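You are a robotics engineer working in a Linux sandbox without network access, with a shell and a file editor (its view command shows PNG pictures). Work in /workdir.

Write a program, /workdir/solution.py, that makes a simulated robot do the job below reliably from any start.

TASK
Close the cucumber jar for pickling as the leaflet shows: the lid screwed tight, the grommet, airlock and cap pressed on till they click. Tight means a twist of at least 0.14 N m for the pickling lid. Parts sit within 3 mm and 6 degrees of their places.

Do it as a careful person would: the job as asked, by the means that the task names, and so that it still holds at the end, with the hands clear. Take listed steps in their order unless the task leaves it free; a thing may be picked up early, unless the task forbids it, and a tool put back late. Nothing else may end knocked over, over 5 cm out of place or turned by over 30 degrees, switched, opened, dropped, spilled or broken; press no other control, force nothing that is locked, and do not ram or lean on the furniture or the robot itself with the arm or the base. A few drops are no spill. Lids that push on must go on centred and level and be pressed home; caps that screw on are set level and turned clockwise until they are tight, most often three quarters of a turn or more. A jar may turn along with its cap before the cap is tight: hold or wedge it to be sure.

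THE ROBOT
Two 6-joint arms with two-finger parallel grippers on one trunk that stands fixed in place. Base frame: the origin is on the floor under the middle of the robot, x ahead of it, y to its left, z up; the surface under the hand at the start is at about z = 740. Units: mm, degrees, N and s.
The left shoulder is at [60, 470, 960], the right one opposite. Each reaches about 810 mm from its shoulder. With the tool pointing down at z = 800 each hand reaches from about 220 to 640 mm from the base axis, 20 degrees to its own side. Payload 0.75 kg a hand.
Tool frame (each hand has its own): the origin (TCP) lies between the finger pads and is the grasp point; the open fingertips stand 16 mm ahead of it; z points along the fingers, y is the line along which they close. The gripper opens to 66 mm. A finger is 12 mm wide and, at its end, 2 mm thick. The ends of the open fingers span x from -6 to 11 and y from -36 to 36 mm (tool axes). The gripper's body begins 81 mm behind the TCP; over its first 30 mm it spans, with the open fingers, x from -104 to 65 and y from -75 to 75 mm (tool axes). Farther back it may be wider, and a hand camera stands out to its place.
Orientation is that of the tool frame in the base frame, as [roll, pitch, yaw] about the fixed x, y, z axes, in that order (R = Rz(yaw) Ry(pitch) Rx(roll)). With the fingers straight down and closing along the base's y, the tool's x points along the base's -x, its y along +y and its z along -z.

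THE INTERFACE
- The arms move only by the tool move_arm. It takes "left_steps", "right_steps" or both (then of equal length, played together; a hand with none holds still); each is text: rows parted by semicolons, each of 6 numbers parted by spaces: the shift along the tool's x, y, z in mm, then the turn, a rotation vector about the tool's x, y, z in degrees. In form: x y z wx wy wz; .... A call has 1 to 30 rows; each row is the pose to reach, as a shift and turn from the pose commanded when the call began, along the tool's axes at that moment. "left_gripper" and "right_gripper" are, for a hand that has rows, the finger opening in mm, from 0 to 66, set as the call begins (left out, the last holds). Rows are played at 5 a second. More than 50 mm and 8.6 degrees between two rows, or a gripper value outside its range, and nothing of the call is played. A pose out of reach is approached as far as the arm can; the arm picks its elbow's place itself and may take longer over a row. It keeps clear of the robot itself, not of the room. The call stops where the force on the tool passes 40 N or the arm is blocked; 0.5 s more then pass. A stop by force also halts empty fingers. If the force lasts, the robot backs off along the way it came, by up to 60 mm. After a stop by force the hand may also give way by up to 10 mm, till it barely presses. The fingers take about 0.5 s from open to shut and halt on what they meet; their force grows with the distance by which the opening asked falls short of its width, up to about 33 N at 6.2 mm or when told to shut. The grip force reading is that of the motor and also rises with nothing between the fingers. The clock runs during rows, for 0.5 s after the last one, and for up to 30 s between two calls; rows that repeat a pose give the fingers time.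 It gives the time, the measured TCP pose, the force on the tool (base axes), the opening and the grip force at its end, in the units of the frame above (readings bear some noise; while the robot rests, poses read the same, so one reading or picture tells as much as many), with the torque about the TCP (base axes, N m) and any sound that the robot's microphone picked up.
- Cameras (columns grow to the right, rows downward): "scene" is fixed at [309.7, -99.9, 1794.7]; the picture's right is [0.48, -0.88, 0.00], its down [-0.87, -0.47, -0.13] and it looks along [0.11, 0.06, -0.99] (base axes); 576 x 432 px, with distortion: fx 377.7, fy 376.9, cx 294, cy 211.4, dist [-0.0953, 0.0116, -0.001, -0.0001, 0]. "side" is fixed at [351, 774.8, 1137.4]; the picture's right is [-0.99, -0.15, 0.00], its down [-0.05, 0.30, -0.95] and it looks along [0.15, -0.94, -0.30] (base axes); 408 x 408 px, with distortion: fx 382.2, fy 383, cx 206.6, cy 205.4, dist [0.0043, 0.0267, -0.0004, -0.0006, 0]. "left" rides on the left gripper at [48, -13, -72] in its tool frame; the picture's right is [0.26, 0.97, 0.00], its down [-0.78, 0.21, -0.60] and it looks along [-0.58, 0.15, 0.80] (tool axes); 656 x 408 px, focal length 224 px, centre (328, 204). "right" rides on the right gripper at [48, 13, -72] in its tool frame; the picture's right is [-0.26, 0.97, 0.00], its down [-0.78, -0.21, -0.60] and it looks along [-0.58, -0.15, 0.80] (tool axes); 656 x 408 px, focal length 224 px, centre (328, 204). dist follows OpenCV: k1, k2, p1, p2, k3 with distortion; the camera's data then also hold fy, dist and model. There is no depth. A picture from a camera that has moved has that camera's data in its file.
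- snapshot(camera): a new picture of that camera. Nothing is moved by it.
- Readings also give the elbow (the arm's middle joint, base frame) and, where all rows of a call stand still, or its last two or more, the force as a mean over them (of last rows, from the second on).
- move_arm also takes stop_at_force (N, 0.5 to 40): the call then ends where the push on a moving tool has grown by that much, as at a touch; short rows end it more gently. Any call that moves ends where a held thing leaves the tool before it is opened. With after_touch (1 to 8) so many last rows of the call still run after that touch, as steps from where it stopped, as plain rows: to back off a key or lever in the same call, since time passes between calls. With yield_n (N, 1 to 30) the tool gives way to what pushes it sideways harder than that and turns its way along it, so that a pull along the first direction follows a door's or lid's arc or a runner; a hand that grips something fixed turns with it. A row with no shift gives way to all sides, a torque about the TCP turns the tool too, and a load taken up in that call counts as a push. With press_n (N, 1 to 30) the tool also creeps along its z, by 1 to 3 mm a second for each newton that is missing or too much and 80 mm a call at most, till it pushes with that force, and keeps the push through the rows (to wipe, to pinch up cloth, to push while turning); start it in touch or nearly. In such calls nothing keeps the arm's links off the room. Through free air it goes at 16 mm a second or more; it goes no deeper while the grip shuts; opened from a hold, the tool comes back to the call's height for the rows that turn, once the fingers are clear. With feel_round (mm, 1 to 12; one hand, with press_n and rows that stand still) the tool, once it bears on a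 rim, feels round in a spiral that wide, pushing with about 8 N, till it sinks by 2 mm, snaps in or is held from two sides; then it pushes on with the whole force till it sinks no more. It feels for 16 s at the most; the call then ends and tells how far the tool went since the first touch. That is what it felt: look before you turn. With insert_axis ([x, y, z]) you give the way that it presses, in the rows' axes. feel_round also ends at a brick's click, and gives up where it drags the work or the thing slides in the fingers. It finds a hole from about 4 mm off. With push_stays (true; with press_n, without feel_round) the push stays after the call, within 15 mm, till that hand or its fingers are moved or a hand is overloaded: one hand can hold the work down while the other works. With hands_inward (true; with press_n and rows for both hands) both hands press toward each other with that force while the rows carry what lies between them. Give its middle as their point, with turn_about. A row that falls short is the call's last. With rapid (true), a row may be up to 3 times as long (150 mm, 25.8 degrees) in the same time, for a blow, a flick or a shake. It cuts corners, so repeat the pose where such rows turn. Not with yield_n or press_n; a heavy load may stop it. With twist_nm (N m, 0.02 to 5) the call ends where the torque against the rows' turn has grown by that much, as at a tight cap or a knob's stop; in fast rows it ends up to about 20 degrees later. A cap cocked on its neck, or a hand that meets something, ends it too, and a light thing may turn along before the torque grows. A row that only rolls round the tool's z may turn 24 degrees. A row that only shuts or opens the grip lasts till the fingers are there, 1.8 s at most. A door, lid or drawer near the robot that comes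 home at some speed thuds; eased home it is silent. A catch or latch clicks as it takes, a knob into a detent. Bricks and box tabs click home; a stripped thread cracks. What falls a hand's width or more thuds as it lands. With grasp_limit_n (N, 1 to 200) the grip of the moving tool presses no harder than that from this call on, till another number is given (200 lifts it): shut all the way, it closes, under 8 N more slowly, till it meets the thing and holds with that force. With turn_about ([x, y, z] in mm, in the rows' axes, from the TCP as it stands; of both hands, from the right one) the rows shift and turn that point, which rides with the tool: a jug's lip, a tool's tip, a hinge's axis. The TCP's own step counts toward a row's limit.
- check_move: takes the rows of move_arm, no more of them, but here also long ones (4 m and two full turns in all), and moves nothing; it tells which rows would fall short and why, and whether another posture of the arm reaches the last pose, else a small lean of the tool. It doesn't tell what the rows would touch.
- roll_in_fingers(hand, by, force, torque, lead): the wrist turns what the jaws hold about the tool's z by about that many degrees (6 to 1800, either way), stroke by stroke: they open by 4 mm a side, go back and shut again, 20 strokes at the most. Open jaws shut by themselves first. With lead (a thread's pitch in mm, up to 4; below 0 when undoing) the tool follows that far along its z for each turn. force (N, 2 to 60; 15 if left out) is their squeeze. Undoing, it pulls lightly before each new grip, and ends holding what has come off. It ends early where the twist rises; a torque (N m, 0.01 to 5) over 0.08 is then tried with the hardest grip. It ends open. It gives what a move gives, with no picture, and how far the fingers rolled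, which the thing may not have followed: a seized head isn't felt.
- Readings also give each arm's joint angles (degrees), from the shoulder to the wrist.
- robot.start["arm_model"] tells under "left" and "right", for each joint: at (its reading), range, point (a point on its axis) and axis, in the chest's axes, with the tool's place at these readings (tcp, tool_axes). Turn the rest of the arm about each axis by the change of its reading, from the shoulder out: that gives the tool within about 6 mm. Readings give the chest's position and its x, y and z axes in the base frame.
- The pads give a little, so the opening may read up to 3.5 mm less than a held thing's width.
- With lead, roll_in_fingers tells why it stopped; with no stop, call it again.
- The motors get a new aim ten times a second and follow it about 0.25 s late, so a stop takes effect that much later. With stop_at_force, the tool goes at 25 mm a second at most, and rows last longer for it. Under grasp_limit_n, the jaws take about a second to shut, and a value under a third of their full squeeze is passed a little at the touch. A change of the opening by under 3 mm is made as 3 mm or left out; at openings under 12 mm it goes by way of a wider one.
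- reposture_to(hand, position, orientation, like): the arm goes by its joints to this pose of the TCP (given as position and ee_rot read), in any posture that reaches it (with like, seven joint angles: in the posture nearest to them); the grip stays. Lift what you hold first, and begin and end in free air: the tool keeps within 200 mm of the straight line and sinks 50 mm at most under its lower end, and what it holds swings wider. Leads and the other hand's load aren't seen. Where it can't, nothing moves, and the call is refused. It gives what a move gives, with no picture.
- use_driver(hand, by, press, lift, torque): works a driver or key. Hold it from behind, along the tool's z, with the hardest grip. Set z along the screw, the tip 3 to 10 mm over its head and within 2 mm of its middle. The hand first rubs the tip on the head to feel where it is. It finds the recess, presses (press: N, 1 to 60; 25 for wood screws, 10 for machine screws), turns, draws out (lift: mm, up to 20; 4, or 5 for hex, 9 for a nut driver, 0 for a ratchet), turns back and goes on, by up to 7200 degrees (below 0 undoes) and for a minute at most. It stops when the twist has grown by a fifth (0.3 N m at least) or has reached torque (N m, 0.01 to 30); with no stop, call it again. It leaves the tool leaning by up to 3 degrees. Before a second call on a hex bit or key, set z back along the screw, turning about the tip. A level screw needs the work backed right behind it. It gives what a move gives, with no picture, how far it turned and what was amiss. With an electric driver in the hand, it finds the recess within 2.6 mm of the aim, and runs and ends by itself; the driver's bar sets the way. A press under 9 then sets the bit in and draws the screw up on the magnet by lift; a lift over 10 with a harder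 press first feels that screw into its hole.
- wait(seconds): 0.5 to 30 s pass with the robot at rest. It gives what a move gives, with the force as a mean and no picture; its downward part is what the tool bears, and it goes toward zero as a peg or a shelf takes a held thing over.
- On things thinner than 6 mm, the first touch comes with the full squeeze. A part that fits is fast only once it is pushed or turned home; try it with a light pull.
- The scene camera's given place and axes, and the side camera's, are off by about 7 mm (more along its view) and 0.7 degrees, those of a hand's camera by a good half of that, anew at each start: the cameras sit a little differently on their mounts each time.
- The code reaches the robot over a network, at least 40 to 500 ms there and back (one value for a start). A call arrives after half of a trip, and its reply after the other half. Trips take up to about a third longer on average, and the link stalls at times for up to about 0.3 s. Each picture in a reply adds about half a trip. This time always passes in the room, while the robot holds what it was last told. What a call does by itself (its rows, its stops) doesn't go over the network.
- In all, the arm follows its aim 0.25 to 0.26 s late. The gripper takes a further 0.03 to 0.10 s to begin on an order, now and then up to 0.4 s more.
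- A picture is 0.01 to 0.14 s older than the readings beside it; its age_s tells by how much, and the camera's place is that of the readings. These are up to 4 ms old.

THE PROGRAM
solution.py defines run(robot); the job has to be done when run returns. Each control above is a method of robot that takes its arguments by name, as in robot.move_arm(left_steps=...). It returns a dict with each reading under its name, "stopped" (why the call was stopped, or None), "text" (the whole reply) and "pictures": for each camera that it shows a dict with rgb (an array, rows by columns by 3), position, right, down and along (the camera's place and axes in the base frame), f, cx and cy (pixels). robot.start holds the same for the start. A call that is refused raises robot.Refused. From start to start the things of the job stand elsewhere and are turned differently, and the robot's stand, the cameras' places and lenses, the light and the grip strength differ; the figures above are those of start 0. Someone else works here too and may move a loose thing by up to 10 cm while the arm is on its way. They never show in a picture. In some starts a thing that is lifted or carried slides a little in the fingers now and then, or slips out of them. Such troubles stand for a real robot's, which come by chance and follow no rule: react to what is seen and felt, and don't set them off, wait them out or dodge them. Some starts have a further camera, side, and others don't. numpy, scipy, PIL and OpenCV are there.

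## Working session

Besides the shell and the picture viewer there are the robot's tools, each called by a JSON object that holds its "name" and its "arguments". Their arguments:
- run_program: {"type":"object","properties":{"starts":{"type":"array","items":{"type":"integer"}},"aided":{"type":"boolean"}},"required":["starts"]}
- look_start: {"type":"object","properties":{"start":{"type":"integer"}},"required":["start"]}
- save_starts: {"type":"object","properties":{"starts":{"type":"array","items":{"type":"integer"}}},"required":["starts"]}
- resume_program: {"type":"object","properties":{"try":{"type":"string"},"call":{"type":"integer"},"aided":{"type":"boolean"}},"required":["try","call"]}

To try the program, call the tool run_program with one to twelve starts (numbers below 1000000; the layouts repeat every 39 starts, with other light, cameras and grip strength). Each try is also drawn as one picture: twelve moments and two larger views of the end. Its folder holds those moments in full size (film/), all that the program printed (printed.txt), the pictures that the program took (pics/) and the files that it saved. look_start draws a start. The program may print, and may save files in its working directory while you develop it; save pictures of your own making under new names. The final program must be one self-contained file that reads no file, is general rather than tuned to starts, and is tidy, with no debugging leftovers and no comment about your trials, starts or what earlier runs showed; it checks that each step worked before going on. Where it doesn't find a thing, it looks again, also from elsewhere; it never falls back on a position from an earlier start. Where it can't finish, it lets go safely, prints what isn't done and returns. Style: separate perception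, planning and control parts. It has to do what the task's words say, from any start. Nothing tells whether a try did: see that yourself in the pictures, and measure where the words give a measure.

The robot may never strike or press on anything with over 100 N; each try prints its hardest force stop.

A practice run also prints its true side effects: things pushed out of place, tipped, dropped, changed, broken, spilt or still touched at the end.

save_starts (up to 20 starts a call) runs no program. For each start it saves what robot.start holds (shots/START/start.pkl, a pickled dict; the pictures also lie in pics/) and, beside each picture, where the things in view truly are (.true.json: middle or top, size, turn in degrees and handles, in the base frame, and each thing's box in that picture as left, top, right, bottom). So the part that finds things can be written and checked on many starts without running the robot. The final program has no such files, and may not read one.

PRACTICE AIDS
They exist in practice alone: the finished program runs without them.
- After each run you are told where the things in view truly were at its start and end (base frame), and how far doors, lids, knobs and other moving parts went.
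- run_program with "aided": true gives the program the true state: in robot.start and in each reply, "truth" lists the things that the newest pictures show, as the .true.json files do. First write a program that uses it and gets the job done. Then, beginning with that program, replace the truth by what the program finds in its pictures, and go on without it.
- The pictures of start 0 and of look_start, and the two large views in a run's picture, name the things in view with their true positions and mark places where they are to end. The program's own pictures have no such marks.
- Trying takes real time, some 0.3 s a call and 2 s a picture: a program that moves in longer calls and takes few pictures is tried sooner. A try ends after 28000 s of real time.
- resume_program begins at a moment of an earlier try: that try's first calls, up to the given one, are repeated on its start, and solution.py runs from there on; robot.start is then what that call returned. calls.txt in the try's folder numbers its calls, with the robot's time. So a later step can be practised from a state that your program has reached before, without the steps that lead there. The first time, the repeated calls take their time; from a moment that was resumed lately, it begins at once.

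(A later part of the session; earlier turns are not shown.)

```bash
cd /workdir; cat dev/src/30_planning.py
```

```text
# =============================================================================================
# Planning: grasps, clearances and routes
# =============================================================================================

@dataclass(frozen=True)
class Grip:
    """Where a part is taken: the radius and middle height of that zone, and how hard."""
    radius: float
    height: float
    floor: float = 0.0         # the fingertips stay above this height of the part
    force: float = 0.0
    margin: float = 0.0        # gap between each open finger and the part

    @property
    def opening(self):
        return 2 * (self.radius + self.margin)


# The usual grip of each part comes first; further ones are for tight places.
GRIPS = {PRESS: [Grip(6.7, 28, 17, 25, 6)],
         WEIGHT: [Grip(14.7, 26, 16, 30, 4)],
         LID: [Grip(20.5, 28, 20, 60, 7)],
         GROMMET: [Grip(12.9, 13.5, 9.8, 2.5, 6)],
         AIRLOCK: [Grip(16.5, 70, 50, 30, 8), Grip(16.5, 70, 50, 30, 3.5),
                   Grip(16.5, 82, 62, 30, 3.5), Grip(16.5, 52, 36, 30, 3.5)],
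         FLOAT: [Grip(11.5, 35, 30, 10, 4)],
         CAP: [Grip(20.0, 8, 3, 10, 6)]}
# Where the fingertips bear on the parts that are pressed home.
TOUCHES = {GROMMET: Grip(7.5, GROMMET.height), AIRLOCK: Grip(14.5, AIRLOCK.height),
           CAP: Grip(3.0, CAP.height)}
FINGERTIP_X, FINGERTIP_Z = 2.5, 18.0
WIDE_OPEN = 66.0
HOVER = 55.0
CLEARANCE = 6.0
RELAY_COST = 4.0
TILTS = np.r_[np.arange(0.0, 49, 6), np.arange(54.0, 127, 9), np.arange(132.0, 181, 6)]
TILTS = np.r_[-TILTS[-2:0:-1], TILTS]
STEEP, HIGH, OBLIQUE = (0, 3), (0, 35), (40, 55)      # looks, by their angle from the vertical
HEADING_STEP = 5.0
HEADINGS = np.arange(0.0, 360, HEADING_STEP)

# Balls (x, y, z, radius) that cover a finger, y outward from its pad, and the rest of the hand.
FINGER_BALLS = np.array([[0, 1.5, 16, 2], [6, 1.5, 16, 2], [-3, 3.5, 4, 4], [8, 3.5, 4, 4],
                         [-6, 6.5, -9, 6.5], [8, 6.5, -9, 6.5], [-8, 12, -25, 11],
                         [10, 12, -25, 11], [0, 18, -45, 22], [0, 22, -68, 24]])
HAND_BALLS = np.array([[0, -53, -99, 29], [0, -18, -100, 27], [0, 18, -100, 27],
                       [0, 53, -99, 29], [0, 0, -130, 36], [0, 0, -158, 46], [0, 0, -197, 38],
                       [54, 0, -82, 28], [40, 0, -115, 25], [-48, 0, -128, 30],
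                       [-76, 0, -130, 34], [-88, -12, -121, 25], [-88, 12, -121, 25]])
# Balls round the forearm's two links: how far behind the wrist, how far to the side, radius.
FORELINK_BALLS = np.array([[25, 0, 33], [52, 0, 32], [85, 0, 32], [60, 20, 29], [80, 20, 29],
                           [98, 20, 29]])
HINDLINK_BALLS = np.array([[120, 0, 33], [150, -12, 29], [150, 12, 29], [180, -18, 29],
                           [180, 18, 29], [215, -26, 29], [215, 26, 29]])
STAND_FRONT, STAND_TOP, ARM_BASE_RADIUS, ARM_BASE_TOP = 178.0, 838.0, 75.0, 1010.0
LEAFLET_HEIGHT, LEAFLET_DEPTH, LEAFLET_LEAN = 268.0, 200.0, np.radians(28.0)
FIELD_MARGIN = 80


@cache
def nearness_field(shape):
    """FIELD_MARGIN less the distance from the part, over radius and height in half mm."""
    size = 2 * int(shape.height + 2 * FIELD_MARGIN), 2 * int(shape.radius + FIELD_MARGIN)
    outside = np.ones(size, np.uint8)
    corners = 2 * (np.array(shape.profile) + [0, FIELD_MARGIN])
    cv2.fillPoly(outside, [np.round(corners).astype(np.int32)], 0)
    return np.maximum(FIELD_MARGIN - cv2.distanceTransform(outside, cv2.DIST_L2, 5) / 2, 0)


def distance_to(thing, points):
    offset = points - thing.foot
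    height = offset @ thing.axis
    radius = np.sqrt(np.maximum(np.sum(offset**2, axis=-1) - height**2, 0))
    cells = 2 * np.stack([radius, height + FIELD_MARGIN], axis=-1)
    return FIELD_MARGIN - sample(nearness_field(thing.shape), cells)


def distance_to_leaflet(leaflet, points):
    axes = np.column_stack([leaflet.away, np.cross(UP, leaflet.away), UP])
    depth, across, height = np.moveaxis((points - leaflet.foot) @ axes, -1, 0)
    return np.maximum.reduce([height * np.sin(LEAFLET_LEAN) - depth * np.cos(LEAFLET_LEAN),
                              height - LEAFLET_HEIGHT, np.abs(across) - leaflet.half_width,
                              depth - LEAFLET_DEPTH])


def distance_to_fixtures(points):
    """The distance from the robot's own stand, from the table's far corners and from its back."""
    x, y, z = np.moveaxis(points, -1, 0)
    return np.minimum.reduce([
        np.hypot(np.maximum(x - STAND_FRONT, 0), np.maximum(z - STAND_TOP, 0)),
        np.maximum(np.hypot(x - 60, np.abs(y) - 470) - ARM_BASE_RADIUS, z - ARM_BASE_TOP),
        np.maximum.reduce([740 - x, 380 - np.abs(y), z - 960]), 860 - x])


def tilted_axis(tilt):
    """A part's axis in the tool frame when the fingers lean by tilt against it."""
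    return -about(1, tilt)[:, 2]


def held_pose(shape, grip, tilt):
    """The part in the tool frame when it is gripped with this tilt."""
    axis = tilted_axis(tilt)
    room = grip.height - grip.floor - 5 * abs(axis[0])
    depth = np.clip(room / -axis[2], 2.5, 10) if abs(tilt) < 50 else min(grip.radius, 9)
    height = grip.height
    if abs(tilt) > 130:
        depth, height = 4.0, min(height, shape.height - 7.5)
    return Thing(shape, np.array([FINGERTIP_X, 0, FINGERTIP_Z - depth]) - height * axis, axis)


def pressed_pose(shape, tilt):
    """The part in the tool frame when the fingertips touch its top with this tilt."""
    axis = tilted_axis(tilt)
    tips = FINGER_EDGES[1:3] * [1, 0, 1]
    shares = np.exp(-tips @ axis)
    return Thing(shape, shares @ tips / shares.sum() - shape.height * axis, axis)


@dataclass(frozen=True)
class Stance:
    """A way to have a part at the fingers: arm, grip, the part in the tool frame, heading."""
    side: str
    grip: Grip
    held: Thing
    heading: float = 0.0
    cost: float = np.inf

    @property
    def pinch(self):
        """The point of the tool that lies on the part's axis, between the fingers."""
        return self.held.at(self.grip.height)

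    def tool(self, thing):
        axes = thing.frame @ about(2, self.heading) @ frame_along(self.held.axis).T
        return thing.foot - axes @ self.held.foot, axes

    def charged(self, cost):
        return replace(self, cost=self.cost + cost)


def costs_of(stances):
    return np.array([stance.cost for stance in stances])


def awkwardness(q):
    """A cost of postures that grows near the limits, the stretched arm and the straight wrist."""
    spare = np.minimum.reduce([np.min(q - JOINT_MIN, axis=-1), np.min(JOINT_MAX - q, axis=-1),
                               q[..., 2] - 17, q[..., 4] - 7])
    cost = ((q[..., 3] / 70)**2 + (q[..., 5] / 110)**2 + (np.maximum(50 - q[..., 2], 0) / 20)**2
            + (np.maximum(35 - q[..., 4], 0) / 18)**2 + 3 * np.maximum(7 - spare, 0))
    return np.where(spare > 0.5, cost, np.inf)


def tightness(gap):
    """A cost of narrow gaps."""
    cost = 4 / np.maximum(gap - 4, 1) + 5 * np.maximum(CLEARANCE - gap, 0)
    return np.where(gap > 0.5, cost, np.inf)


class Planner:
    """Finds stances, ways to bring a part to the jar, routes and places to look from."""

    def __init__(self, world):
        self.world, self.rig = world, world.rig
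        self.shunned = []          # arms and their joint angles at which a step has failed

    def clearance(self, side, q, opening, load=None, close=(), things=None):
        """The least gap between arm, hand or load and the room at each set of joint angles.

        The fingers may come nearer to the table and to the shapes in close than to the rest.
        """
        elbow, wrist, tcp, axes = self.rig.chain(side, q)
        fingers = both_fingers(FINGER_BALLS[:, :3], opening).reshape(-1, 3)
        carried = load.hull(10).reshape(-1, 3) if load else np.zeros((0, 3))
        local = np.vstack([fingers, HAND_BALLS[:, :3], carried])
        back = unit(elbow - wrist)
        points = [tcp[:, None] + local @ np.swapaxes(axes, 1, 2)]
        for balls, pointer in ((FORELINK_BALLS, SIDES[side] * axes[..., 2]), (HINDLINK_BALLS, UP)):
            ways = np.stack([back, unit(np.cross(pointer, back))], axis=1)
            points.append(wrist[:, None] + balls[:, :2] @ ways)
        points = np.concatenate(points, axis=1)
        radii = np.r_[FINGER_BALLS[:, 3], FINGER_BALLS[:, 3], HAND_BALLS[:, 3],
                      np.zeros(len(carried)), FORELINK_BALLS[:, 2], HINDLINK_BALLS[:, 2]]
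        grace = 5.5 * (np.arange(len(radii)) < len(fingers))
        gaps = [points[..., 2] - TABLE_Z + grace, distance_to_fixtures(points)]
        if self.world.leaflet:
            gaps.append(distance_to_leaflet(self.world.leaflet, points))
        for thing in self.world.others() if things is None else things:
            gaps.append(distance_to(thing, points) + grace * (thing.shape in close))
        return np.min(np.minimum.reduce(gaps) - radii, axis=1)

    def joints(self, stance, thing, rise=0.0):
        tcp, axes = stance.tool(thing)
        return self.rig.joints(stance.side, tcp + np.multiply.outer(rise, UP), axes)

    def heading_costs(self, stance, thing, rise):
        """For each heading, the cost of coming straight down on the thing from rise above it."""
        stance = replace(stance, heading=HEADINGS)
        levels = [self.joints(stance, thing, share * rise) for share in (0, 0.25, 0.6, 1)]
        costs = np.max([awkwardness(q) for q in levels], axis=0)
        costs[np.any(np.abs(levels[0] - levels[-1]) > 40, axis=1)] = np.inf
        usable = np.isfinite(costs)
        if usable.any():
            things = self.world.others(thing.shape) + [thing]
            close = [thing.shape] + (self.world.stack if thing.foot[2] > TABLE_Z + 100 else [])
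            gaps = self.clearance(stance.side, np.vstack([q[usable] for q in levels]),
                                  stance.grip.opening, None, close, things)
            costs[usable] += tightness(gaps.reshape(len(levels), -1).min(axis=0))
            for side, q in self.shunned:
                apart = np.abs(levels[0][usable] - q).max(axis=1)
                costs[usable] += 2.5 * (side == stance.side) * np.exp(-(apart / 20)**2)
        return costs

    def headed(self, stance, thing, rise=HOVER):
        """The stance with its best heading on the thing; its cost is infinite if it has none."""
        costs = self.heading_costs(stance, thing, rise)
        return replace(stance, heading=HEADINGS[np.argmin(costs)], cost=costs.min())

    def stances(self, thing, rise=HOVER, unusual=False):
        """The best stance on the thing for each arm, tilt and grip, with or without unusual ones."""
        lean, grips = angle_between(thing.axis, UP), GRIPS[thing.shape]
        stances = []
        for side, grip, tilt in product(SIDES, grips if unusual else grips[:1], TILTS):
            stance = Stance(side, grip, held_pose(thing.shape, grip, tilt))
            slant = abs(abs(tilt) - lean)
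            if slant <= (95 if unusual or thing.shape is AIRLOCK else 50):
                stance = self.headed(stance, thing, rise)
            stances.append(stance.charged((slant / 30)**2 + (grip is not grips[0])))
        return stances

    def pressing(self, thing, side):
        """The stance to press on a part's top with the fingertips, of this arm if it suits."""
        stances = [self.headed(Stance(arm, TOUCHES[thing.shape], pressed_pose(thing.shape, tilt)),
                               thing, 40).charged((tilt / 12)**2 + 3 * (arm != side))
                   for arm, tilt in product(SIDES, TILTS[np.abs(TILTS) < 50])]
        if not np.isfinite(costs_of(stances).min()):
            raise Trouble(f"neither arm can press on the {thing.shape.name}")
        return stances[np.argmin(costs_of(stances))]

    def stroke(self, lid, side):
        """The stance to begin a clockwise stroke on the lid with, and the angle that it allows."""
        grip, options = GRIPS[LID][0], []
        for arm, tilt in product(SIDES, TILTS[np.abs(TILTS) < 50]):
            stance = Stance(arm, grip, held_pose(LID, grip, tilt), HEADINGS)
            costs, q = self.heading_costs(stance, lid, 25), self.joints(stance, lid)
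            smooth = np.abs(q - np.roll(q, 1, axis=0)).max(axis=1) < 2.5 * HEADING_STEP
            smooth &= np.roll(costs, 1) < 9
            for start in np.flatnonzero(costs < 9):
                steps = np.argmin(np.r_[smooth[start - np.arange(int(160 / HEADING_STEP))], False])
                span = steps * HEADING_STEP
                if span >= 30:
                    mean = costs[start - np.arange(steps + 1)].mean()
                    cost = 300 / span + (tilt / 20)**2 + 0.5 * mean + (arm != side)
                    options.append((replace(stance, heading=HEADINGS[start], cost=cost), span))
        if not options:
            raise Trouble("neither arm can turn the lid")
        return min(options, key=lambda option: option[0].cost)

    def free_spots(self, shape, count):
        """Places on the table, spread out and clear of everything, to set a part down at."""
        grid = np.array(list(product(np.arange(330.0, 580, 20), np.arange(-300.0, 301, 20))))
        room = np.min([np.linalg.norm(grid - thing.middle[:2], axis=1)
                       - (70 if thing.shape in (JAR, AIRLOCK) else thing.shape.radius + 10)
                       for thing in self.world.others(shape)], axis=0)
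        leaflet = self.world.leaflet
        if leaflet:
            room = np.minimum(room, (leaflet.foot[:2] - grid) @ leaflet.away[:2] - 10)
        room -= max(shape.radius, shape.height / 2)
        merit = np.minimum(room, 40) - 0.15 * np.linalg.norm(grid - [330, 0], axis=1)
        merit[room < 8] = -np.inf
        spots = []
        while len(spots) < count and np.isfinite(merit.max()):
            spots.append(grid[np.argmax(merit)])
            merit[np.linalg.norm(grid - spots[-1], axis=1) < 55] = -np.inf
        return spots

    def rests(self, shape, lying=False):
        """Poses in which a part can be left on the table to be taken again in another way."""
        leans = {shape.leans[0]} | {90} & set(shape.leans if lying else ())
        spots = self.free_spots(shape, 4 if 90 in leans else 8)
        return [rest for spot in spots for rest in table_poses(shape, sorted(leans), spot, 6)]

    def cheapest_way(self, thing, goal, rise, unusual):
        """The cost of bringing a part to its goal, the first stance, and where that leg ends."""
        picks = self.stances(thing, HOVER, unusual)
        finish = costs_of(self.stances(goal, rise, unusual))
        direct = costs_of(picks) + finish
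        if direct.min() < RELAY_COST + 2 * finish.min():
            return direct.min(), picks[np.argmin(direct)], goal
        rests = self.rests(thing.shape, lying=thing.axis[2] < 0.5)
        table = np.array([finish] + [costs_of(self.stances(rest, HOVER, unusual)) for rest in rests])
        onward = np.r_[0.0, np.full(len(rests), np.inf)]
        for _ in range(2):
            best = np.min(table + onward[:, None], axis=0)
            onward[1:] = RELAY_COST + np.min(table[1:] + best, axis=1)
        total = costs_of(picks) + table + onward[:, None]
        rest, pick = np.unravel_index(np.argmin(total), total.shape)
        return total.min(), picks[pick], ([goal] + rests)[rest]

    def first_leg(self, thing, goal, rise):
        """The stance to take a part with and where to bring it: the goal, or a rest on the way."""
        cost, stance, end = self.cheapest_way(thing, goal, rise, unusual=False)
        if cost > 25:
            cost, stance, end = self.cheapest_way(thing, goal, rise, unusual=True)
        if not np.isfinite(cost):
            raise Trouble(f"no grasp brings the {thing.shape.name} to the jar")
        return stance, end

    def route(self, side, start, end, opening, load=None):
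        """Joint angles to pass through on a clear way from start to end."""
        def raised(q):
            vias = [q + [0, -lift, fold, 0, (lift - fold) * np.cos(np.radians(q[3])), 0]
                    for lift in (9, 20, 34) for fold in (0, lift, 2 * lift)]
            for via in vias:
                via[4] = np.clip(via[4], 15, 118)
            return [q] + [via for via in vias if np.isfinite(awkwardness(via))]

        if not np.isfinite(end).all():
            raise Trouble("a pose is out of reach")
        ends = self.clearance(side, np.array([start, end]), opening, load)
        paths = [np.array([start, a, b, end]) for a, b in product(raised(start), raised(end))]
        paths.sort(key=lambda path: np.abs(np.diff(path, axis=0)).max(axis=1).sum())
        best, best_spare = None, -12.0
        for path in paths:
            q = np.vstack([np.linspace(a, b, int(np.abs(b - a).max() / 2) + 2)
                           for a, b in zip(path, path[1:])])
            tcp = self.rig.tool(side, q)[0]
            wanted = [gap - 2 + 0.15 * np.linalg.norm(tcp - tcp[i], axis=1)
                      for gap, i in zip(ends, (0, -1))]
            gaps = self.clearance(side, q, opening, load)
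            spare = np.min(gaps - np.minimum(np.minimum(*wanted), 24))
            if spare >= 0:
                return list(path[1:])
            if spare > best_spare and gaps.min() > min(ends.min() - 1, 3):
                best, best_spare = list(path[1:]), spare
        if best is None:
            raise Trouble("there is no clear way for the arm")
        return best

    def over(self, side, point, load):
        """The cost and the joint angles of having a hand at a point in free air, looking down."""
        heading, tilt = np.array(list(product(HEADINGS, np.arange(-12.0, 61, 12)))).T
        q = self.rig.joints(side, point, hand_axes(heading, tilt))
        costs = awkwardness(q) + (tilt / 30)**2
        usable = np.isfinite(costs)
        if usable.any():
            costs[usable] += tightness(self.clearance(side, q[usable], WIDE_OPEN, load) - 8)
        return costs.min(), q[np.argmin(costs)]

    def outlook(self, view, q, target, opening, load=None, slants=HIGH):
        """Joint angles near q from which a hand's camera sees the target within these slants.

        The view is any of that camera; it tells the lens and what the fingers and load hide.
        """
        side, view = view.camera, copy(view)
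        view.q, view.opening = q, opening
        tcp, axes = self.rig.tool(side, q)
        free = self.rig.aim(view).free_of([load.carried(tcp, axes)] if load else [])
        free = cv2.erode(free, np.ones((9, 9)), borderValue=0)
        shape = target.shape
        marks = target.points(shape.radius, shape.height * np.array([[0.75], [1]]),
                              np.arange(0, 6.2, 0.4)).reshape(-1, 3)
        across = np.arange(-150.0, 151, 20 if slants == STEEP else 25)
        places = tcp + np.array(list(product(across, across, (0.0, 30.0, 70.0))))
        options, costs = [], []
        for swing, nod in product((0, -25, 25), (0, 13, 26, -13)):
            turned = about(2, swing) @ axes @ about(1, nod)
            seen = sample(free, view.project(tcp + (marks - places[:, None]) @ turned @ axes.T))
            rays = places + turned @ self.rig.mount(side)[0] - target.at(shape.height)
            slant = angle_between(rays, UP)
            options.append(self.rig.joints(side, places, turned))
            costs.append(np.linalg.norm(places - tcp, axis=1) / 250 + abs(swing) / 120
                         + abs(nod) / 80 + 3 * np.maximum(0.85 - seen.mean(axis=1), 0)
                         + np.abs(slant - np.clip(slant, *slants)) / 30)
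        options, costs = np.vstack(options), np.concatenate(costs)
        costs += 0.05 * awkwardness(options) + (np.abs(options - q).max(axis=1) > 50)
        best = [i for i in np.argsort(costs)[:600] if np.isfinite(costs[i])]
        gaps = self.clearance(side, np.vstack([q, options[best]]), opening, load)
        clear = options[best][gaps[1:] > min(gaps[0] - 1, 18)]
        return clear[0] if len(clear) else q
```

```bash
cd /workdir; cat dev/src/45_skills.py
```

```text
# Poses of the left hand for looking round: TCP, heading, tilt and sideways lean.
SURVEY = (((260, 200, 1060), 0, -5, 0), ((430, 190, 1050), 25, -12, -14),
          ((440, 300, 1040), 10, -6, 14), ((380, 400, 1050), 85, 12, 10),
          ((290, 300, 1070), 55, -15, -14))
PARKED = ((300, 540, 1110), 10, 0, 0)


def posture(side, tcp, heading, tilt, lean, lift=0.0):
    s = SIDES[side]
    axes = hand_axes(s * heading, tilt) @ about(0, s * lean)
    return arm_joints(side, np.array(tcp) * [1.0, -s, 1.0] + lift * UP, axes)


class Skills:
    """Looking, carrying and feeling, with one arm at a time while the other one is parked."""

    def __init__(self, robot):
        self.body, self.world = Body(robot), World()
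        self.planner, self.rig = Planner(self.world), self.world.rig
        self.views = {}            # the newest view of each camera
        self.working = None        # the arm that is not parked
        self.hold = None           # the stance in which a part is held

    # ---- Moving

    @property
    def arm(self):
        return self.body.arms[self.working]

    def load_of(self, side):
        """The part in a hand, in its tool frame."""
        return self.hold.held if self.hold and self.hold.side == side else None

    @property
    def load(self):
        return self.load_of(self.working)

    def tool(self):
        return self.rig.tool(self.working, self.arm.q)

    def feel(self):
        """Checks after a move that the load is still held and that the arm has met nothing."""
        if self.hold and self.body.arms[self.hold.side].opening < self.hold.grip.radius:
            shape, self.hold = self.hold.held.shape, None
            raise Trouble(f"the {shape.name} has slipped out of the fingers")
        if self.body.leaning:
            raise Trouble("the arm has touched something")

    def go(self, side, q, opening=None):
        """Moves an arm on a clear way to these joint angles; an empty hand takes this opening."""
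        if side != self.working:
            self.park()
        self.working = side
        opening = None if self.load else opening
        width = max(opening or 0, self.arm.opening)
        self.body.travel({side: self.planner.route(side, self.arm.q, q, width, self.load)}, opening)
        self.feel()

    def park(self):
        if self.working:
            self.go(self.working, posture(self.working, *PARKED))
        self.working = None

    def slide(self, stance, thing, end):
        """Moves the tool straight up or down to a height over its stance on a thing."""
        start = self.offset(stance, thing, stance.pinch)[2]
        rises = np.linspace(start, end, int(abs(end - start) / 20) + 2)[1:]
        self.body.travel({stance.side: self.planner.joints(stance, thing, rises)})
        self.feel()

    def back_off(self):
        """Takes the working hand up and away from whatever it is at, empty fingers opened."""
        self.body.relax(self.working)
        if not self.load and self.arm.squeeze > 1.5:
            self.body.grip(self.working, min(self.arm.opening + 12, WIDE_OPEN))
        tcp, axes = self.tool()
        for way in (UP, -axes[:, 2]):
            path = self.rig.joints(self.working, tcp + np.outer([20, 40, 60], way), axes)
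            if np.isfinite(awkwardness(path)).all() and np.abs(path - self.arm.q).max() < 40:
                self.body.travel({self.working: path})
                return

    def offset(self, stance, thing, point):
        """How far a point of the tool is from where the stance on the thing has it."""
        return -self.body.miss(stance.side, self.planner.joints(stance, thing), point)

    def step(self, stance, thing, point, height, **options):
        """One short move of a point of the tool toward a height over its place."""
        self.body.nudge(stance.side, self.planner.joints(stance, thing, height), point, **options)
        self.feel()
        return self.offset(stance, thing, point)

    def centre(self, stance, thing, point, height):
        for _ in range(8):
            if level_length(self.offset(stance, thing, point)) < 0.7:
                return
            self.step(stance, thing, point, height)

    def feel_down(self, stance, thing, point, lowest, gates=()):
        """Lowers a point of the tool toward its place; tells whether it came to bear on something.

        It is centred anew just over each of the heights in gates.
        """
        offset, free, patience = self.offset(stance, thing, point), self.arm.force[2], 6
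        for _ in range(40):
            height = offset[2]
            if height < lowest:
                break
            gate = max([gate for gate in gates if gate < height - 1], default=None)
            gap = height - (gate or 0)
            if gate and gap < 6 and level_length(offset) > 1 and patience:
                stride, patience = 0.4, patience - 1
            else:
                stride = np.clip(gap - 4.5, 3.5, 12)
            offset = self.step(stance, thing, point, max(height - stride, lowest - 1.5))
            stuck = height - offset[2] < 0.5 * stride
            if self.body.slipping or self.arm.force[2] > max(free, 1) + (2.5 if stuck else 6):
                return True
            if not stuck or stride < 1:
                free = max(free, self.arm.force[2])
        return False

    # ---- Looking

    def view(self, camera):
        self.views[camera] = self.rig.aim(self.body.picture(camera))
        return self.views[camera]

    def survey(self):
        """Looks round with both hands, calibrates the arms and finds what is on the table."""
        views = []
        for lift in (0.0, 50.0):
            for pose in SURVEY + (PARKED,):
                self.body.travel({side: [posture(side, *pose, lift)] for side in SIDES})
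                views += map(self.body.picture, ["scene"] if pose is PARKED else SIDES)
            if self.world.calibrate(views):
                break
        else:
            raise Trouble("too few parts are in sight to calibrate the cameras")
        self.views = {view.camera: view for view in views}
        for shape in (JAR, BLOCK) + PARTS:
            if shape not in self.world.things:
                if thing := self.world.search(table_poses(shape, shape.leans[:1]), views):
                    self.world.put(thing)
        self.world.leaflet = find_leaflet(self.views["scene"], self.world.others())

    def sweep(self, poses, views):
        """Yields where a part in one of these poses seems to be, from more and more places."""
        if views and (thing := self.world.search(poses, views)):
            yield thing
        sides = [side for side in SIDES if not self.load_of(side)]
        for side, pose in product(sorted(sides, key=lambda side: side != self.working), SURVEY):
            options = np.array([posture(side, *pose, lift) for lift in (0.0, 40.0, 80.0)])
            options = options[np.isfinite(awkwardness(options))]
            options = options[self.planner.clearance(side, options, WIDE_OPEN) > 25]
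            if len(options):
                self.go(side, options[0], WIDE_OPEN)
                views = views + [self.view(side)]
                if len(views) > 1 and (thing := self.world.search(poses, views)):
                    yield thing
        self.park()
        if thing := self.world.search(poses, [self.view("scene")] + views):
            yield thing

    def look(self, thing, side=None, q=None, opening=None, slants=HIGH):
        """A view of a thing from a hand near these joint angles, or near where it is."""
        side, q = side or self.working, self.arm.q if q is None else q
        load = self.load_of(side)
        width = self.body.arms[side].opening if load or not opening else opening
        q = self.planner.outlook(self.views[side], q, thing, width, load, slants)
        self.go(side, q, opening)
        return self.view(side)

    def look_down(self, thing):
        """A view of a thing from straight above, from an empty hand if one gets there."""
        top = max(other.hull()[..., 2].max() for other in [thing, *self.world.others()]
                  if level_length(other.middle - thing.middle) < 60)
        options = []
        for side in SIDES:
            load = self.load_of(side)
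            height = top + 70 + (load.shape.height / 2 if load else 0)
            cost, q = self.planner.over(side, thing.middle * LEVEL + height * UP, load)
            options.append((cost + 3 * (side != self.working) + 15 * bool(load), side, q))
        cost, side, q = min(options, key=lambda option: option[0])
        if not np.isfinite(cost):
            raise Trouble(f"neither hand gets over the {thing.shape.name}")
        return self.look(thing, side, q, WIDE_OPEN, STEEP)

    def measure(self, shape, view):
        """Finds a part on the table anew in a close view, which also refines the calibration."""
        world, known = self.world, self.world.things[shape]
        fits = world.fit_either_way([view], known, spread_of(4, 1, 0, 4 * known.lying), 0.15)
        if not (fits and (fit := fits[0]).good):
            return False
        if np.linalg.norm(fit.thing.foot - known.foot) > 3:
            world.put(fit.thing)
        world.sight(view, list(world.marks), 1.5)
        world.adjust([view])
        known = world.things[shape] if shape in world.marks else fit.thing
        fit = world.fit(view, known, spread_of(2, 0.5, 0, 2 * known.lying))
        if fit and fit.good:
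            world.things[shape] = fit.thing
        return True

    def track(self, view, doubt=3.0, shape=None):
        """Finds the jar anew in a view, by its anchor or this part.

        Tells whether that was seen, or gives None where too much of it is hidden to tell.
        """
        known = self.world.things[shape or self.world.anchor]
        fit = self.world.fit(view, known, spread_of(doubt, 0.7), self.load)
        if not (fit and fit.good):
            return False if fit and fit.visible > 0.4 else None
        hazy = known.shape is JAR and self.load
        if not hazy or level_length(fit.thing.foot - known.foot) > 4:
            self.world.move_stack(fit.thing)
        return True

    def find_jar(self):
        """Looks at the jar from above, after searching the table for it if it has been moved."""
        world = self.world
        if JAR in world.things and self.track(self.look_down(world.things[world.anchor]), 4):
            return
        shape = LID if LID in world.stack else JAR
        height = world.things[LID].foot[2] if shape is LID else TABLE_Z
        for thing in self.sweep([Thing(shape, height * UP)], []):
            world.move_stack(thing)
            if self.track(self.look_down(world.things[world.anchor]), 5):
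                return
        raise Trouble("the jar is nowhere to be seen")

    def find(self, shape):
        """Finds a part on the table however it lies, looking first where it last was."""
        world = self.world
        views = [self.look_down(world.things[shape])] if shape in world.things else []
        for thing in self.sweep(table_poses(shape, shape.leans), views):
            world.put(thing)
            close = [self.look_down(thing), self.look(thing, slants=OBLIQUE)]
            if thing := world.identify(thing, close):
                world.put(thing)
                return
        world.remove(shape)
        raise Trouble(f"the {shape.name} is nowhere to be seen")

    def watch_load(self, view, closely=False):
        """Looks at the part in hand and takes note if it has slid between the fingers.

        Only a close watch heeds small shifts, and a part that the grip has put out of shape.
        """
        tcp, axes = self.tool()
        expected = self.load.carried(tcp, axes)
        squashed = max(2 * self.hold.grip.radius - self.arm.opening - 1, 0)
        if expected.shape is GROMMET and not closely:
            return

        def fitted(doubt):
            spread = np.diag([doubt, 0.3, doubt, 0.5, 1.5 * doubt, 0.5])
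            return fit_outline(view, expected, spread @ block_diag(axes.T, axes.T))

        still = fitted(0.4)
        moved = still if still.support > 0.88 else max(fitted(2.0), fitted(6.0), key=Fit.merit)
        slid = (np.linalg.norm(moved.thing.foot - expected.foot) > 2 + squashed
                or angle_between(moved.thing.axis, expected.axis) > 3 + squashed)
        if slid and moved.good and moved.support > max(0.72, still.support + 0.1):
            self.hold = replace(self.hold, held=moved.thing.seen_from(tcp, axes))
        elif closely and still.support > 0.7:
            self.hold = replace(self.hold, held=still.thing.seen_from(tcp, axes))

    # ---- Handling

    def close_on(self, stance, thing):
        grip = stance.grip
        for _ in range(5):
            offset = self.step(stance, thing, stance.pinch, 0.0, height_weight=1.5)
            if np.linalg.norm(offset) < 1.5 or self.arm.force[2] > 10:
                break
        if np.linalg.norm(offset) > 5:
            raise Trouble(f"the fingers do not get round the {thing.shape.name}")
        self.body.grip(stance.side, 0, 4 if grip.force > 8 else 9, grasp_limit_n=grip.force)
        if not -7 < self.arm.opening - 2 * grip.radius < 2.5:
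            raise Trouble(f"the fingers did not close on the {thing.shape.name}")

    def grasp(self, stance, thing):
        """Shuts the fingers on a part, which then counts as held and centred between them."""
        self.close_on(stance, thing)
        held, height = thing.seen_from(*self.tool()), stance.grip.height
        axis = unit(held.axis * [1, 0, 1])
        held = Thing(thing.shape, held.at(height) * [1, 0, 1] - height * axis, axis)
        self.hold = replace(stance, held=held)
        self.world.remove(thing.shape)

    def pick(self, stance):
        """Takes a part from where it lies and lifts it."""
        shape, side, world = stance.held.shape, stance.side, self.world
        known = world.things[shape]
        view = self.look(known, side, self.planner.joints(stance, known, HOVER), stance.grip.opening)
        seen, thing = self.measure(shape, view), world.things[shape]
        if (not seen or level_length(thing.middle - known.middle) > 20
                or angle_between(thing.axis, known.axis) > 20):
            raise Trouble(f"the {shape.name} is not where it was")
        hover = self.planner.joints(stance, thing, HOVER)
        if not np.abs(hover - self.arm.q).max() < 2:
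            self.go(side, hover)
        self.slide(stance, thing, 7)
        fit = world.fit(self.view(side), thing, spread_of(1.5, 0.7, 0, 1.5 * thing.lying))
        if not (fit and fit.good):
            raise Trouble(f"the {shape.name} is not between the fingers")
        self.grasp(stance, fit.thing)
        self.slide(stance, fit.thing, HOVER)
        self.watch_load(self.view(side))

    def let_go(self, stance, thing, rise):
        """Opens the fingers from a part that rests in this pose, and takes the hand up."""
        self.hold = None
        self.body.grip(stance.side, stance.grip.opening)
        self.world.put(thing)
        self.slide(stance, thing, rise)

    def set_down(self, rest):
        stance = self.planner.headed(self.hold, rest)
        if not np.isfinite(stance.cost):
            raise Trouble(f"the {rest.shape.name} cannot be set down there")
        self.go(stance.side, self.planner.joints(stance, rest, HOVER))
        self.slide(stance, rest, 6)
        self.feel_down(stance, rest, stance.pinch, -5.0)
        self.body.relax(stance.side)
        self.let_go(stance, rest.moved(self.offset(stance, rest, stance.pinch) * LEVEL), HOVER)

    def put_aside(self):
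        """Sets the part in hand down wherever that is easiest."""
        rests = self.planner.rests(self.hold.held.shape, lying=True)
        self.set_down(min(rests, key=lambda rest: self.planner.headed(self.hold, rest).cost
                          + 50 * rest.lying))
```

```bash
cd /workdir; cat dev/src/50_job.py; cat dev/dbg.py dev/rec.py
```

```text
# =============================================================================================
# The job
# =============================================================================================

@dataclass(frozen=True)
class Seat:
    """Heights of a part's underside over the table: where it enters, is let go and ends."""
    entry: float
    rest: float
    home: float
    clicks: int = 0            # how many fits have snapped in once this part is in place
    cocked: float = 5.0        # the greatest lean at which it can still be fastened

    @property
    def gate(self):
        return self.entry - self.rest

    @property
    def rise(self):
        return self.gate + 22

    def holds(self, thing, fastened):
        """Whether a part's height and lean are right, before or after it is fastened."""
        lean = angle_between(thing.axis, UP)
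        highest = self.home + 5 if fastened else self.rest + 4 + lean / 10
        return (self.home - 4 < thing.foot[2] - TABLE_Z < highest
                and lean < (5 if fastened else self.cocked))


SEATS = {PRESS: Seat(165, 122, 122), WEIGHT: Seat(165, 125.5, 125.5), LID: Seat(165, 159, 151.5),
         GROMMET: Seat(186.5, 180.5, 179, 1, 38), AIRLOCK: Seat(196, 177, 176, 2),
         FLOAT: Seat(268, 241, 210, 2), CAP: Seat(268, 261, 260, 3)}
# Shifts of the aim for each try at an opening that a part has missed.
AIMS = np.array([[0, 0, 0], [0, 0, 0], [1.5, 0, 0], [-1.5, 0, 0], [0, 1.5, 0], [0, -1.5, 0]])
PUSHES = (9, 12, 15, 18, 21, 24, 27, 30, 33, 36, 40)
THREAD_PITCH = 6.0
TIGHT = 0.14
ATTEMPTS = 6


class Job(Skills):
    """The leaflet's steps, each one checked and, if need be, done again."""

    def goal(self, shape):
        """The pose in which a part is to be let go."""
        things = self.world.things
        centre = things[LID if LID in self.world.stack else JAR].foot
        if shape is WEIGHT:
            stray = (things[PRESS].foot - centre) * LEVEL
            centre = centre + unit(stray) * max(level_length(stray) - 1, 0)
        return Thing(shape, centre * LEVEL + (TABLE_Z + SEATS[shape].rest) * UP)

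    def on_table(self, shape):
        return shape in self.world.things and self.world.things[shape].foot[2] < TABLE_Z + 100

    def fetch(self, shape):
        """Gets a part into a hand that can put it in its place, by way of the table if need be."""
        rise = SEATS[shape].rise
        if self.hold and self.planner.headed(self.hold, self.goal(shape), rise).cost > 30:
            self.put_aside()
        for _ in range(5):
            if self.hold:
                return
            if shape not in self.world.things:
                self.find(shape)
            goal = self.goal(shape)
            stance, rest = self.planner.first_leg(self.world.things[shape], goal, rise)
            self.pick(stance)
            if rest is not goal:
                self.set_down(rest)
        raise Trouble(f"the {shape.name} does not get to the jar")

    def aimed(self, shape):
        """The stance for the part in hand at its goal."""
        stance = self.planner.headed(self.hold, self.goal(shape), SEATS[shape].rise)
        if not np.isfinite(stance.cost):
            raise Trouble(f"the {shape.name} is held in a way that does not reach the jar")
        return stance

    def approach(self, shape):
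        """Carries the part in hand to a little over its opening, looking at the jar on the way."""
        rise, stance = SEATS[shape].rise, self.aimed(shape)
        over = self.planner.joints(stance, self.goal(shape), rise)
        view = self.look(self.world.things[self.world.anchor], stance.side, over)
        self.watch_load(view)
        if not self.track(view):
            self.find_jar()
        stance = self.aimed(shape)
        self.go(stance.side, self.planner.joints(stance, self.goal(shape), rise))
        return stance

    def lower(self, stance, goal):
        """Lowers the part in hand toward its goal; tells whether it got there."""
        shape, foot = goal.shape, stance.held.foot
        lowest = {GROMMET: 2.0, FLOAT: 1.5}.get(shape, -5.0)
        bears = self.feel_down(stance, goal, foot, lowest, [SEATS[shape].gate])
        if bears:
            self.body.relax(stance.side)
        if shape is GROMMET:
            return True        # once it is let go, it finds the hole by itself
        self.watch_load(self.view(stance.side))
        height = self.offset(replace(stance, held=self.load), goal, self.load.foot)[2]
        if height < -3.5 and not bears:
            raise Trouble(f"nothing bears the {shape.name} where the jar was")
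        return height < 3.5

    def insert(self, shape):
        """Puts the part in hand in its place and lets it go."""
        seat, stance = SEATS[shape], self.approach(shape)
        for aim in AIMS:
            self.slide(stance, self.goal(shape), seat.gate + 6)
            view = self.view(stance.side)
            self.watch_load(view, closely=shape in (GROMMET, AIRLOCK))
            seen = [self.track(view, 1.5, each) for each in (AIRLOCK, LID)
                    if each in self.world.stack]
            if False in seen and not any(seen):
                raise Trouble(f"the jar does not show under the {shape.name}")
            stance, goal = replace(stance, held=self.load), self.goal(shape).moved(aim)
            if self.lower(stance, goal):
                break
        else:
            raise Trouble(f"the {shape.name} does not go in")
        if shape is AIRLOCK:
            self.shove(shape, stance.held.foot, [push for push in PUSHES if push <= 30])
        self.leave(stance, goal)

    def leave(self, stance, goal):
        """Lets go of a part at its goal; one that has play there is centred first."""
        seat, foot = SEATS[goal.shape], stance.held.foot
        if goal.shape in (PRESS, WEIGHT, FLOAT):
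            self.centre(stance, goal, foot, self.offset(stance, goal, foot)[2] + 1)
        thing = goal.moved(self.offset(stance, goal, foot) * LEVEL)
        self.world.stack.append(goal.shape)
        self.let_go(stance, thing, seat.rise + 10)
        if goal.shape is FLOAT:
            self.world.put(thing.moved((seat.home - seat.rest) * UP))

    def stray(self, shape):
        """Looks at a part in the jar from above; tells how far it is off the jar's middle."""
        world = self.world
        view = self.look(world.things[JAR], opening=WIDE_OPEN, slants=STEEP)
        for each in (shape, JAR):
            fit = world.fit(view, world.things[each], spread_of(2, 0.7))
            if fit and fit.good:
                world.put(fit.thing)
            elif each is shape:
                raise Trouble(f"the {shape.name} does not show in the jar")
        return level_length(world.things[shape].foot - world.things[JAR].foot)

    def centre_in_jar(self, shape):
        """Takes the press or the weight again and shifts it until it is in the jar's middle."""
        for allowed in (1.4, 1.8, 2.2):
            if self.stray(shape) < allowed:
                return
            thing, seat = self.world.things[shape], SEATS[shape]
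            stances = [stance.charged(3 * (stance.side != self.working))
                       for stance in self.planner.stances(thing, seat.rise)]
            stance = stances[np.argmin(costs_of(stances))]
            self.go(stance.side, self.planner.joints(stance, thing, seat.rise), stance.grip.opening)
            self.slide(stance, thing, 7)
            self.grasp(stance, thing)
            self.world.stack.remove(shape)
            goal = Thing(shape, self.world.things[JAR].foot * LEVEL + thing.foot[2] * UP)
            self.leave(self.hold, goal)
        if self.stray(shape) > 3:
            raise Trouble(f"the {shape.name} stays off the jar's middle")

    def swing(self, stance, lid, angle, push, step, **options):
        """Turns the lid clockwise while pushing on it; tells how far it got and if it stopped."""
        angles = np.linspace(0, angle, int(np.ceil(angle / step)) + 1)[1:]
        path = self.planner.joints(replace(stance, heading=stance.heading - angles), lid,
                                   -angles * THREAD_PITCH / 360)
        before = self.tool()[1]
        stopped = self.body.bear(stance.side, path, push, stance.pinch, **options)
        return rotvec_of(before @ self.tool()[1].T)[2], stopped

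    def screw(self):
        """Screws the lid tight, stroke by stroke; the push on it keeps the jar from turning."""
        world, seat = self.world, SEATS[LID]
        stance, span = self.planner.stroke(world.things[LID], self.working)
        side, opening = stance.side, stance.grip.opening
        self.go(side, self.planner.joints(stance, world.things[LID], 22), opening)
        for _ in range(int(900 / span) + 3):
            if not any(self.track(self.view(side)) for _ in range(2)):
                raise Trouble("the lid is not where it was")
            lid = world.things[LID]
            self.slide(stance, lid, 5)
            self.close_on(stance, lid)
            angle, stopped = self.swing(stance, lid, max(span - 12, 25), 6, 7.5, twist_nm=TIGHT)
            lid = lid.moved(-angle * THREAD_PITCH / 360 * UP)
            turned, tight = replace(stance, heading=stance.heading - angle), False
            if stopped or self.arm.torque[2] > 1.5 * TIGHT:
                angle, _ = self.swing(turned, lid, 12, 14, 3)
                turned = replace(turned, heading=turned.heading - angle)
                tight = self.arm.torque[2] > TIGHT + 0.12
            self.body.relax(side)
            self.body.grip(side, opening)
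            world.put(lid)
            if tight:
                self.slide(turned, lid, 25)
                if lid.foot[2] > TABLE_Z + seat.home + 3.5:
                    raise Trouble("the lid jams before it is down")
                return
            headings = np.linspace(turned.heading, stance.heading, int(span / 10) + 1)
            back = self.planner.joints(replace(stance, heading=headings), lid, 20)
            self.body.travel({side: [self.planner.joints(turned, lid, 8), *back]})
        raise Trouble("the lid does not get tight")

    def shove(self, shape, point, pushes):
        """Pushes straight down, harder each time, until the part is heard to snap in."""
        q = self.arm.q
        for push in pushes:
            if self.body.clicks >= SEATS[shape].clicks:
                break
            if self.body.bear(self.working, [q] * 3, push, point):
                break
        self.body.relax(self.working)

    def press_home(self, shape):
        """Presses on a part with the fingertips until it clicks."""
        stance = self.planner.pressing(self.world.things[shape], self.working)
        over = self.planner.joints(stance, self.world.things[shape], 25)
        if stance.side != self.working:
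            self.track(self.look(self.world.things[LID], stance.side, over))
        thing = self.world.things[shape]
        self.go(stance.side, self.planner.joints(stance, thing, 25), stance.grip.opening)
        self.slide(stance, thing, 11)
        if not self.feel_down(stance, thing, stance.pinch, -7.0, [1.0]):
            raise Trouble(f"the fingertips do not meet the {shape.name}")
        self.shove(shape, stance.pinch, PUSHES)
        self.slide(stance, thing, 35)
        if self.body.clicks < SEATS[shape].clicks:
            raise Trouble(f"the {shape.name} did not click")

    def inspect(self, shape, fastened):
        """Looks whether a part sits on the jar's axis, at about its height and upright enough."""
        world, seat = self.world, SEATS[shape]
        view = self.look(world.things[shape], opening=50, slants=STEEP if shape is FLOAT else HIGH)
        if shape is not LID:
            self.track(view, 2)
        guess = Thing(shape, world.things[LID].foot * LEVEL + world.things[shape].foot[2] * UP)
        fit = world.fit(view, guess, spread_of({LID: 3.0, FLOAT: 2.0}.get(shape, 0.7), 2, 2))
        if shape is GROMMET and not (fastened or fit and fit.support > 0.8):
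            fit = world.fit(view, guess.moved(2 * UP), spread_of(2, 2, 14))
        if not (fit and fit.good):
            raise Trouble(f"the {shape.name} does not show in its place")
        if not seat.holds(fit.thing, fastened or shape is FLOAT):
            raise Trouble(f"the {shape.name} sits askew")
        if shape is LID:
            world.move_stack(Thing(LID, fit.thing.foot))
        else:
            world.put(guess)

    def fasten(self, shape):
        """Does what the leaflet asks once a part is in its place, and checks the outcome."""
        if shape in (PRESS, WEIGHT):
            self.centre_in_jar(shape)
            return
        self.inspect(shape, fastened=False)
        if shape is LID:
            self.screw()
        elif self.body.clicks < SEATS[shape].clicks:
            self.press_home(AIRLOCK if shape is FLOAT else shape)
        else:
            return
        self.inspect(shape, fastened=True)

    def find_on_jar(self, shape):
        """Looks for a part in and on the jar; tells whether it is there."""
        world, seat = self.world, SEATS[shape]
        guesses = [Thing(shape, self.goal(shape).foot * LEVEL + (TABLE_Z + height) * UP)
                   for height in (seat.home, seat.rest, seat.entry)]
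        world.put(guesses[-1])
        view = self.look_down(guesses[0])
        world.remove(shape)
        self.track(view)
        spreads = [spread_of(1.5, 2, 1.5), spread_of(6, 2, 7), spread_of(2, 2, seat.cocked / 2.5)]
        fits = [fit_outline(view, guess, spread) for guess, spread in product(guesses, spreads)]
        fit = max(fits, key=Fit.merit)
        if fit.good:
            world.put(fit.thing)
            if seat.holds(fit.thing, fastened=False):
                world.stack.append(shape)
        return fit.good

    def recover(self, shape):
        """Backs off after trouble and finds out where the jar and the part are now."""
        if self.working:
            self.back_off()
        with suppress(Trouble):
            self.feel()
        if not self.on_table(shape):
            self.find_jar()
        if self.hold:
            return
        if shape in self.world.stack:
            self.world.stack.remove(shape)
        if self.on_table(shape) or not self.find_on_jar(shape):
            self.find(shape)

    def place(self, shape):
        """One step of the leaflet, taken up again from how things are after any trouble."""
        self.planner.shunned = []
        for attempt in range(ATTEMPTS):
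            try:
                if attempt:
                    self.recover(shape)
                if shape not in self.world.stack:
                    self.fetch(shape)
                    self.insert(shape)
                self.fasten(shape)
                return
            except Trouble as trouble:
                print(f"{shape.name}: {trouble}")
                if self.working:
                    self.planner.shunned.append((self.working, self.arm.q))
        raise Trouble(f"the {shape.name} is not in place after {ATTEMPTS} attempts")

    def take_stock(self):
        """Finds the jar and the parts, looking again for any that the first look has missed."""
        self.survey()
        with suppress(Trouble):
            self.find_jar()
        if JAR not in self.world.things:
            raise Trouble("there is no jar in sight")
        for shape in PARTS:
            with suppress(Trouble):
                if shape not in self.world.things:
                    self.find(shape)

    def withdraw(self):
        """Sets down whatever is held and takes the hands clear."""
        for action in (self.back_off, self.put_aside, self.park):
            with suppress(Trouble):
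                if self.working and (self.hold or action != self.put_aside):
                    action()


def run(robot):
    job, undone = Job(robot), list(PARTS)
    try:
        job.take_stock()
        while undone:
            job.place(undone[0])
            print(f"{undone.pop(0).name}: in place")
    except (Trouble, robot.Refused) as trouble:
        print(f"Stopped: {trouble}. Not done: {', '.join(shape.name for shape in undone)}.")
    job.withdraw()
import os as _os, time as _time, traceback as _tb
NAME={'jar':'cucumber jar','press':'pickle press','weight':'pickling weight','lid':'pickling lid','grommet':'grommet','airlock':'airlock','float':'airlock float','cap':'airlock cap','block':'airlock block'}
DBG=dict(t=0,pic=0,ims={},robot=None)
def log(*a): print('%3d %5.1f'%(DBG['robot'].n,DBG['t']),*a,file=DBG['f'],flush=True)
def _wrap(cls,name,after=None,before=None):
    f=getattr(cls,name)
    def g(*a,**k):
        if before: before(*a,**k)
        r=f(*a,**k)
        if after: after(r,*a,**k)
        return r
    setattr(cls,name,g)
def tilt_of(h): return np.degrees(np.arctan2(-h.axis[0],-h.axis[2]))
def _sent(st,b,commands,opening=None,**k):
    r=DBG['robot'].last; DBG['t']=r['time_s']; side=list(commands)[0]; a=b.arms[side]; p=arm_chain(side,a.q)[2]
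    ex={k:str(v)[:90] for k,v in r.items() if k in('heard','stopped') and v is not None}
    log('  mv',side[0],len(commands[side]),'p',p.round(1),'F',a.force.round(1),'tz',a.torque[2],'g',a.opening,a.squeeze,{k:v for k,v in k.items() if not k.endswith(('steps','gripper','_n'))} or '',ex or '')
_wrap(Body,'send',_sent)
_fit=fit_outline
def fit_outline(view,guess,spread,cover=()):
    f=_fit(view,guess,spread,cover)
    if getattr(view,'n',0) and view.pixel_size(guess.middle)<1.0:
        d=f.thing.foot-guess.foot
        if _sys._getframe(2).f_code.co_name!='sight': log('    fit p%d'%view.n,guess.shape.name,'%.2f/%.2f/%.2f'%(f.support,f.visible,f.colour),'d',d.round(1),'%.1f deg'%angle_between(f.thing.axis,guess.axis),'foot',f.thing.foot.round(1),'' if f.good else 'BAD')
        im=DBG['ims'].setdefault(view.n,{}); im[guess.shape.name]=(view.project(outline(f.thing,view.place,4*view.pixel_size(guess.middle))[0]),f.good)
        out=np.clip(255*(view.image/255)**.8,0,255).astype(np.uint8)[:,:,::-1].copy()
        for uv,good in im.values():
            for x,y in np.round(uv).astype(int):
                if 0<=x<out.shape[1] and 0<=y<out.shape[0]: out[y,x]=(255,0,255) if good else (0,0,255)
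        cv2.putText(out,str(view.n),(3,14),0,.5,(255,255,0),1); cv2.imwrite('p%03d.png'%view.n,out)
    return f
def _pic(v,b,c):
    if DBG.get('on'): v.n=DBG['robot'].n; cv2.imwrite('p%03d.png'%v.n,np.clip(v.image,0,255).astype(np.uint8)[:,:,::-1])
_wrap(Body,'picture',_pic)
_wrap(Skills,'survey',lambda r,j:(DBG.update(on=1),log('SURVEY',*['%s %s'%(k.name,t.middle[:2].round()) for k,t in j.world.things.items()])))
_wrap(Skills,'pick',None,lambda j,s:log('PICK',s.held.shape.name,s.side,'tilt %.0f head %.0f cost %.1f'%(tilt_of(s.held),s.heading,s.cost),j.world.things[s.held.shape].middle.round(1)))
_wrap(Skills,'grasp',lambda r,j,s,t:log('HELD',(j.load.foot-s.held.foot).round(1),j.load.axis))
_wrap(Skills,'watch_load',lambda r,j,v,**k:j.hold is DBG['h'] or log('SLID',(j.load.foot-DBG['h'].held.foot).round(1),'%.1f deg'%angle_between(j.load.axis,DBG['h'].held.axis)),lambda j,v,**k:DBG.update(h=j.hold))
for _n in ('sweep','find','find_jar','set_down','centre','put_aside','back_off'): _wrap(Skills,_n,None,lambda *a,_n=_n,**k:log(_n.upper()))
for _n in ('insert','screw','press_home','inspect','find_on_jar','leave'): _wrap(Job,_n,None,lambda *a,_n=_n,**k:log(_n.upper()))
_wrap(Job,'stray',lambda r,j,s:(log('STRAY %.1f'%r,(j.world.things[s].foot-j.world.things[JAR].foot)[:2].round(1))))
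_wrap(Job,'lower',lambda r,*a:log('LOWERED',r))
_wrap(Job,'place',None,lambda j,s:checkpoint(j,s.name))
_wrap(World,'identify',lambda r,w,t,v:log('IDENT',t.shape.name,len(v),r and ('lean %.0f head %.0f'%(angle_between(r.axis,UP),bearing(r.axis)),r.middle.round(1))))
def _tr(s,*a): log('TROUBLE',*a)
Trouble.__init__=_tr
def truth(*names):
    T=DBG['robot'].snapshot(camera='scene').get('truth') or []
    log('TRUTH',*['%s %s %s yaw %s tilt %s |'%(n,t['centre'],t['foot_top_z'],t['yaw'],t['tilt']) for n in names for t in T if t['name']==NAME[n]])
class _P(_pk.Pickler):
    def persistent_id(s,o):
        if isinstance(o,Shape): return o.name
        if isinstance(o,Recorder): return 'ROBOT'
    def reducer_override(s,o):
        if isinstance(o,type) and globals().get(o.__name__) is o and o.__module__==Job.__module__: return eval,('__import__("builtins")._G["%s"]'%o.__name__,)
        if isinstance(o,View): return _pk.copyreg._reconstructor if 0 else __import__('copyreg')._reconstructor,(View,object,None),{**o.__dict__,'image':np.zeros(o.image.shape[:2]+(0,),np.uint8),'free':None,'cache':{}}
        return NotImplemented
class _U(_pk.Unpickler):
    def persistent_load(s,n): return DBG['robot'] if n=='ROBOT' else globals()[n.upper()]
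__import__('builtins')._G=globals()
def checkpoint(job,tag,extra=None):
    n=DBG['robot'].n; log('CHECKPOINT',tag,'call',n)
    with open('ck_%s.pkl'%tag,'wb') as f: _P(f).dump((job,extra,n))
def restore(path):
    job,extra,DBG['robot'].n=_U(open('/workdir/runs/'+path+'.pkl','rb')).load(); DBG['on']=1
    for a in job.body.arms.values(): a.__dict__.setdefault('mounts',[a.__dict__.get('mount')]*9)
    return job,extra
def begin(robot):
    DBG['f']=open('log.txt','w'); DBG['robot']=Recorder(robot); return DBG['robot']
_wrap(Skills,'step',lambda r,*a,**k:log('    off',r.round(1)))
_wrap(Job,'swing',lambda r,*a,**k:log('    swung',r[0].round(0)))
_wrap(Planner,'stroke',lambda r,*a:log('STROKE',r[0].side,'tilt %.0f head %.0f cost %.1f'%(tilt_of(r[0].held),r[0].heading,r[0].cost),r[1]))
_run=run
def run(robot):
    try: _run(begin(robot))
    except Exception: log('CRASH',_tb.format_exc()); raise
    log('END')
import pickle as _pk, sys as _sys
np.set_printoptions(precision=2, suppress=True, linewidth=170)
class Recorder:
    """Writes every call and reply to rec.pkl (a stream of pickles)."""
    def __init__(s, robot):
        s._r=robot; s.start=robot.start; s.Refused=robot.Refused; s.f=open('rec.pkl','wb'); s.n=0; s.last=robot.start; s.put('start',{},robot.start)
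    def put(s,name,kw,r):
        r=dict(r); r['pictures']={k:dict(p,rgb=cv2.imencode('.png',p['rgb'],[cv2.IMWRITE_PNG_COMPRESSION,1])[1]) for k,p in (r.get('pictures') or {}).items()}
        _pk.dump((name,kw,r),s.f); s.f.flush()
    def __getattr__(s,name):
        def call(**kw):
            r=getattr(s._r,name)(**kw); s.n+=1; s.put(name,kw,r); s.last=r; return r
        return call
```

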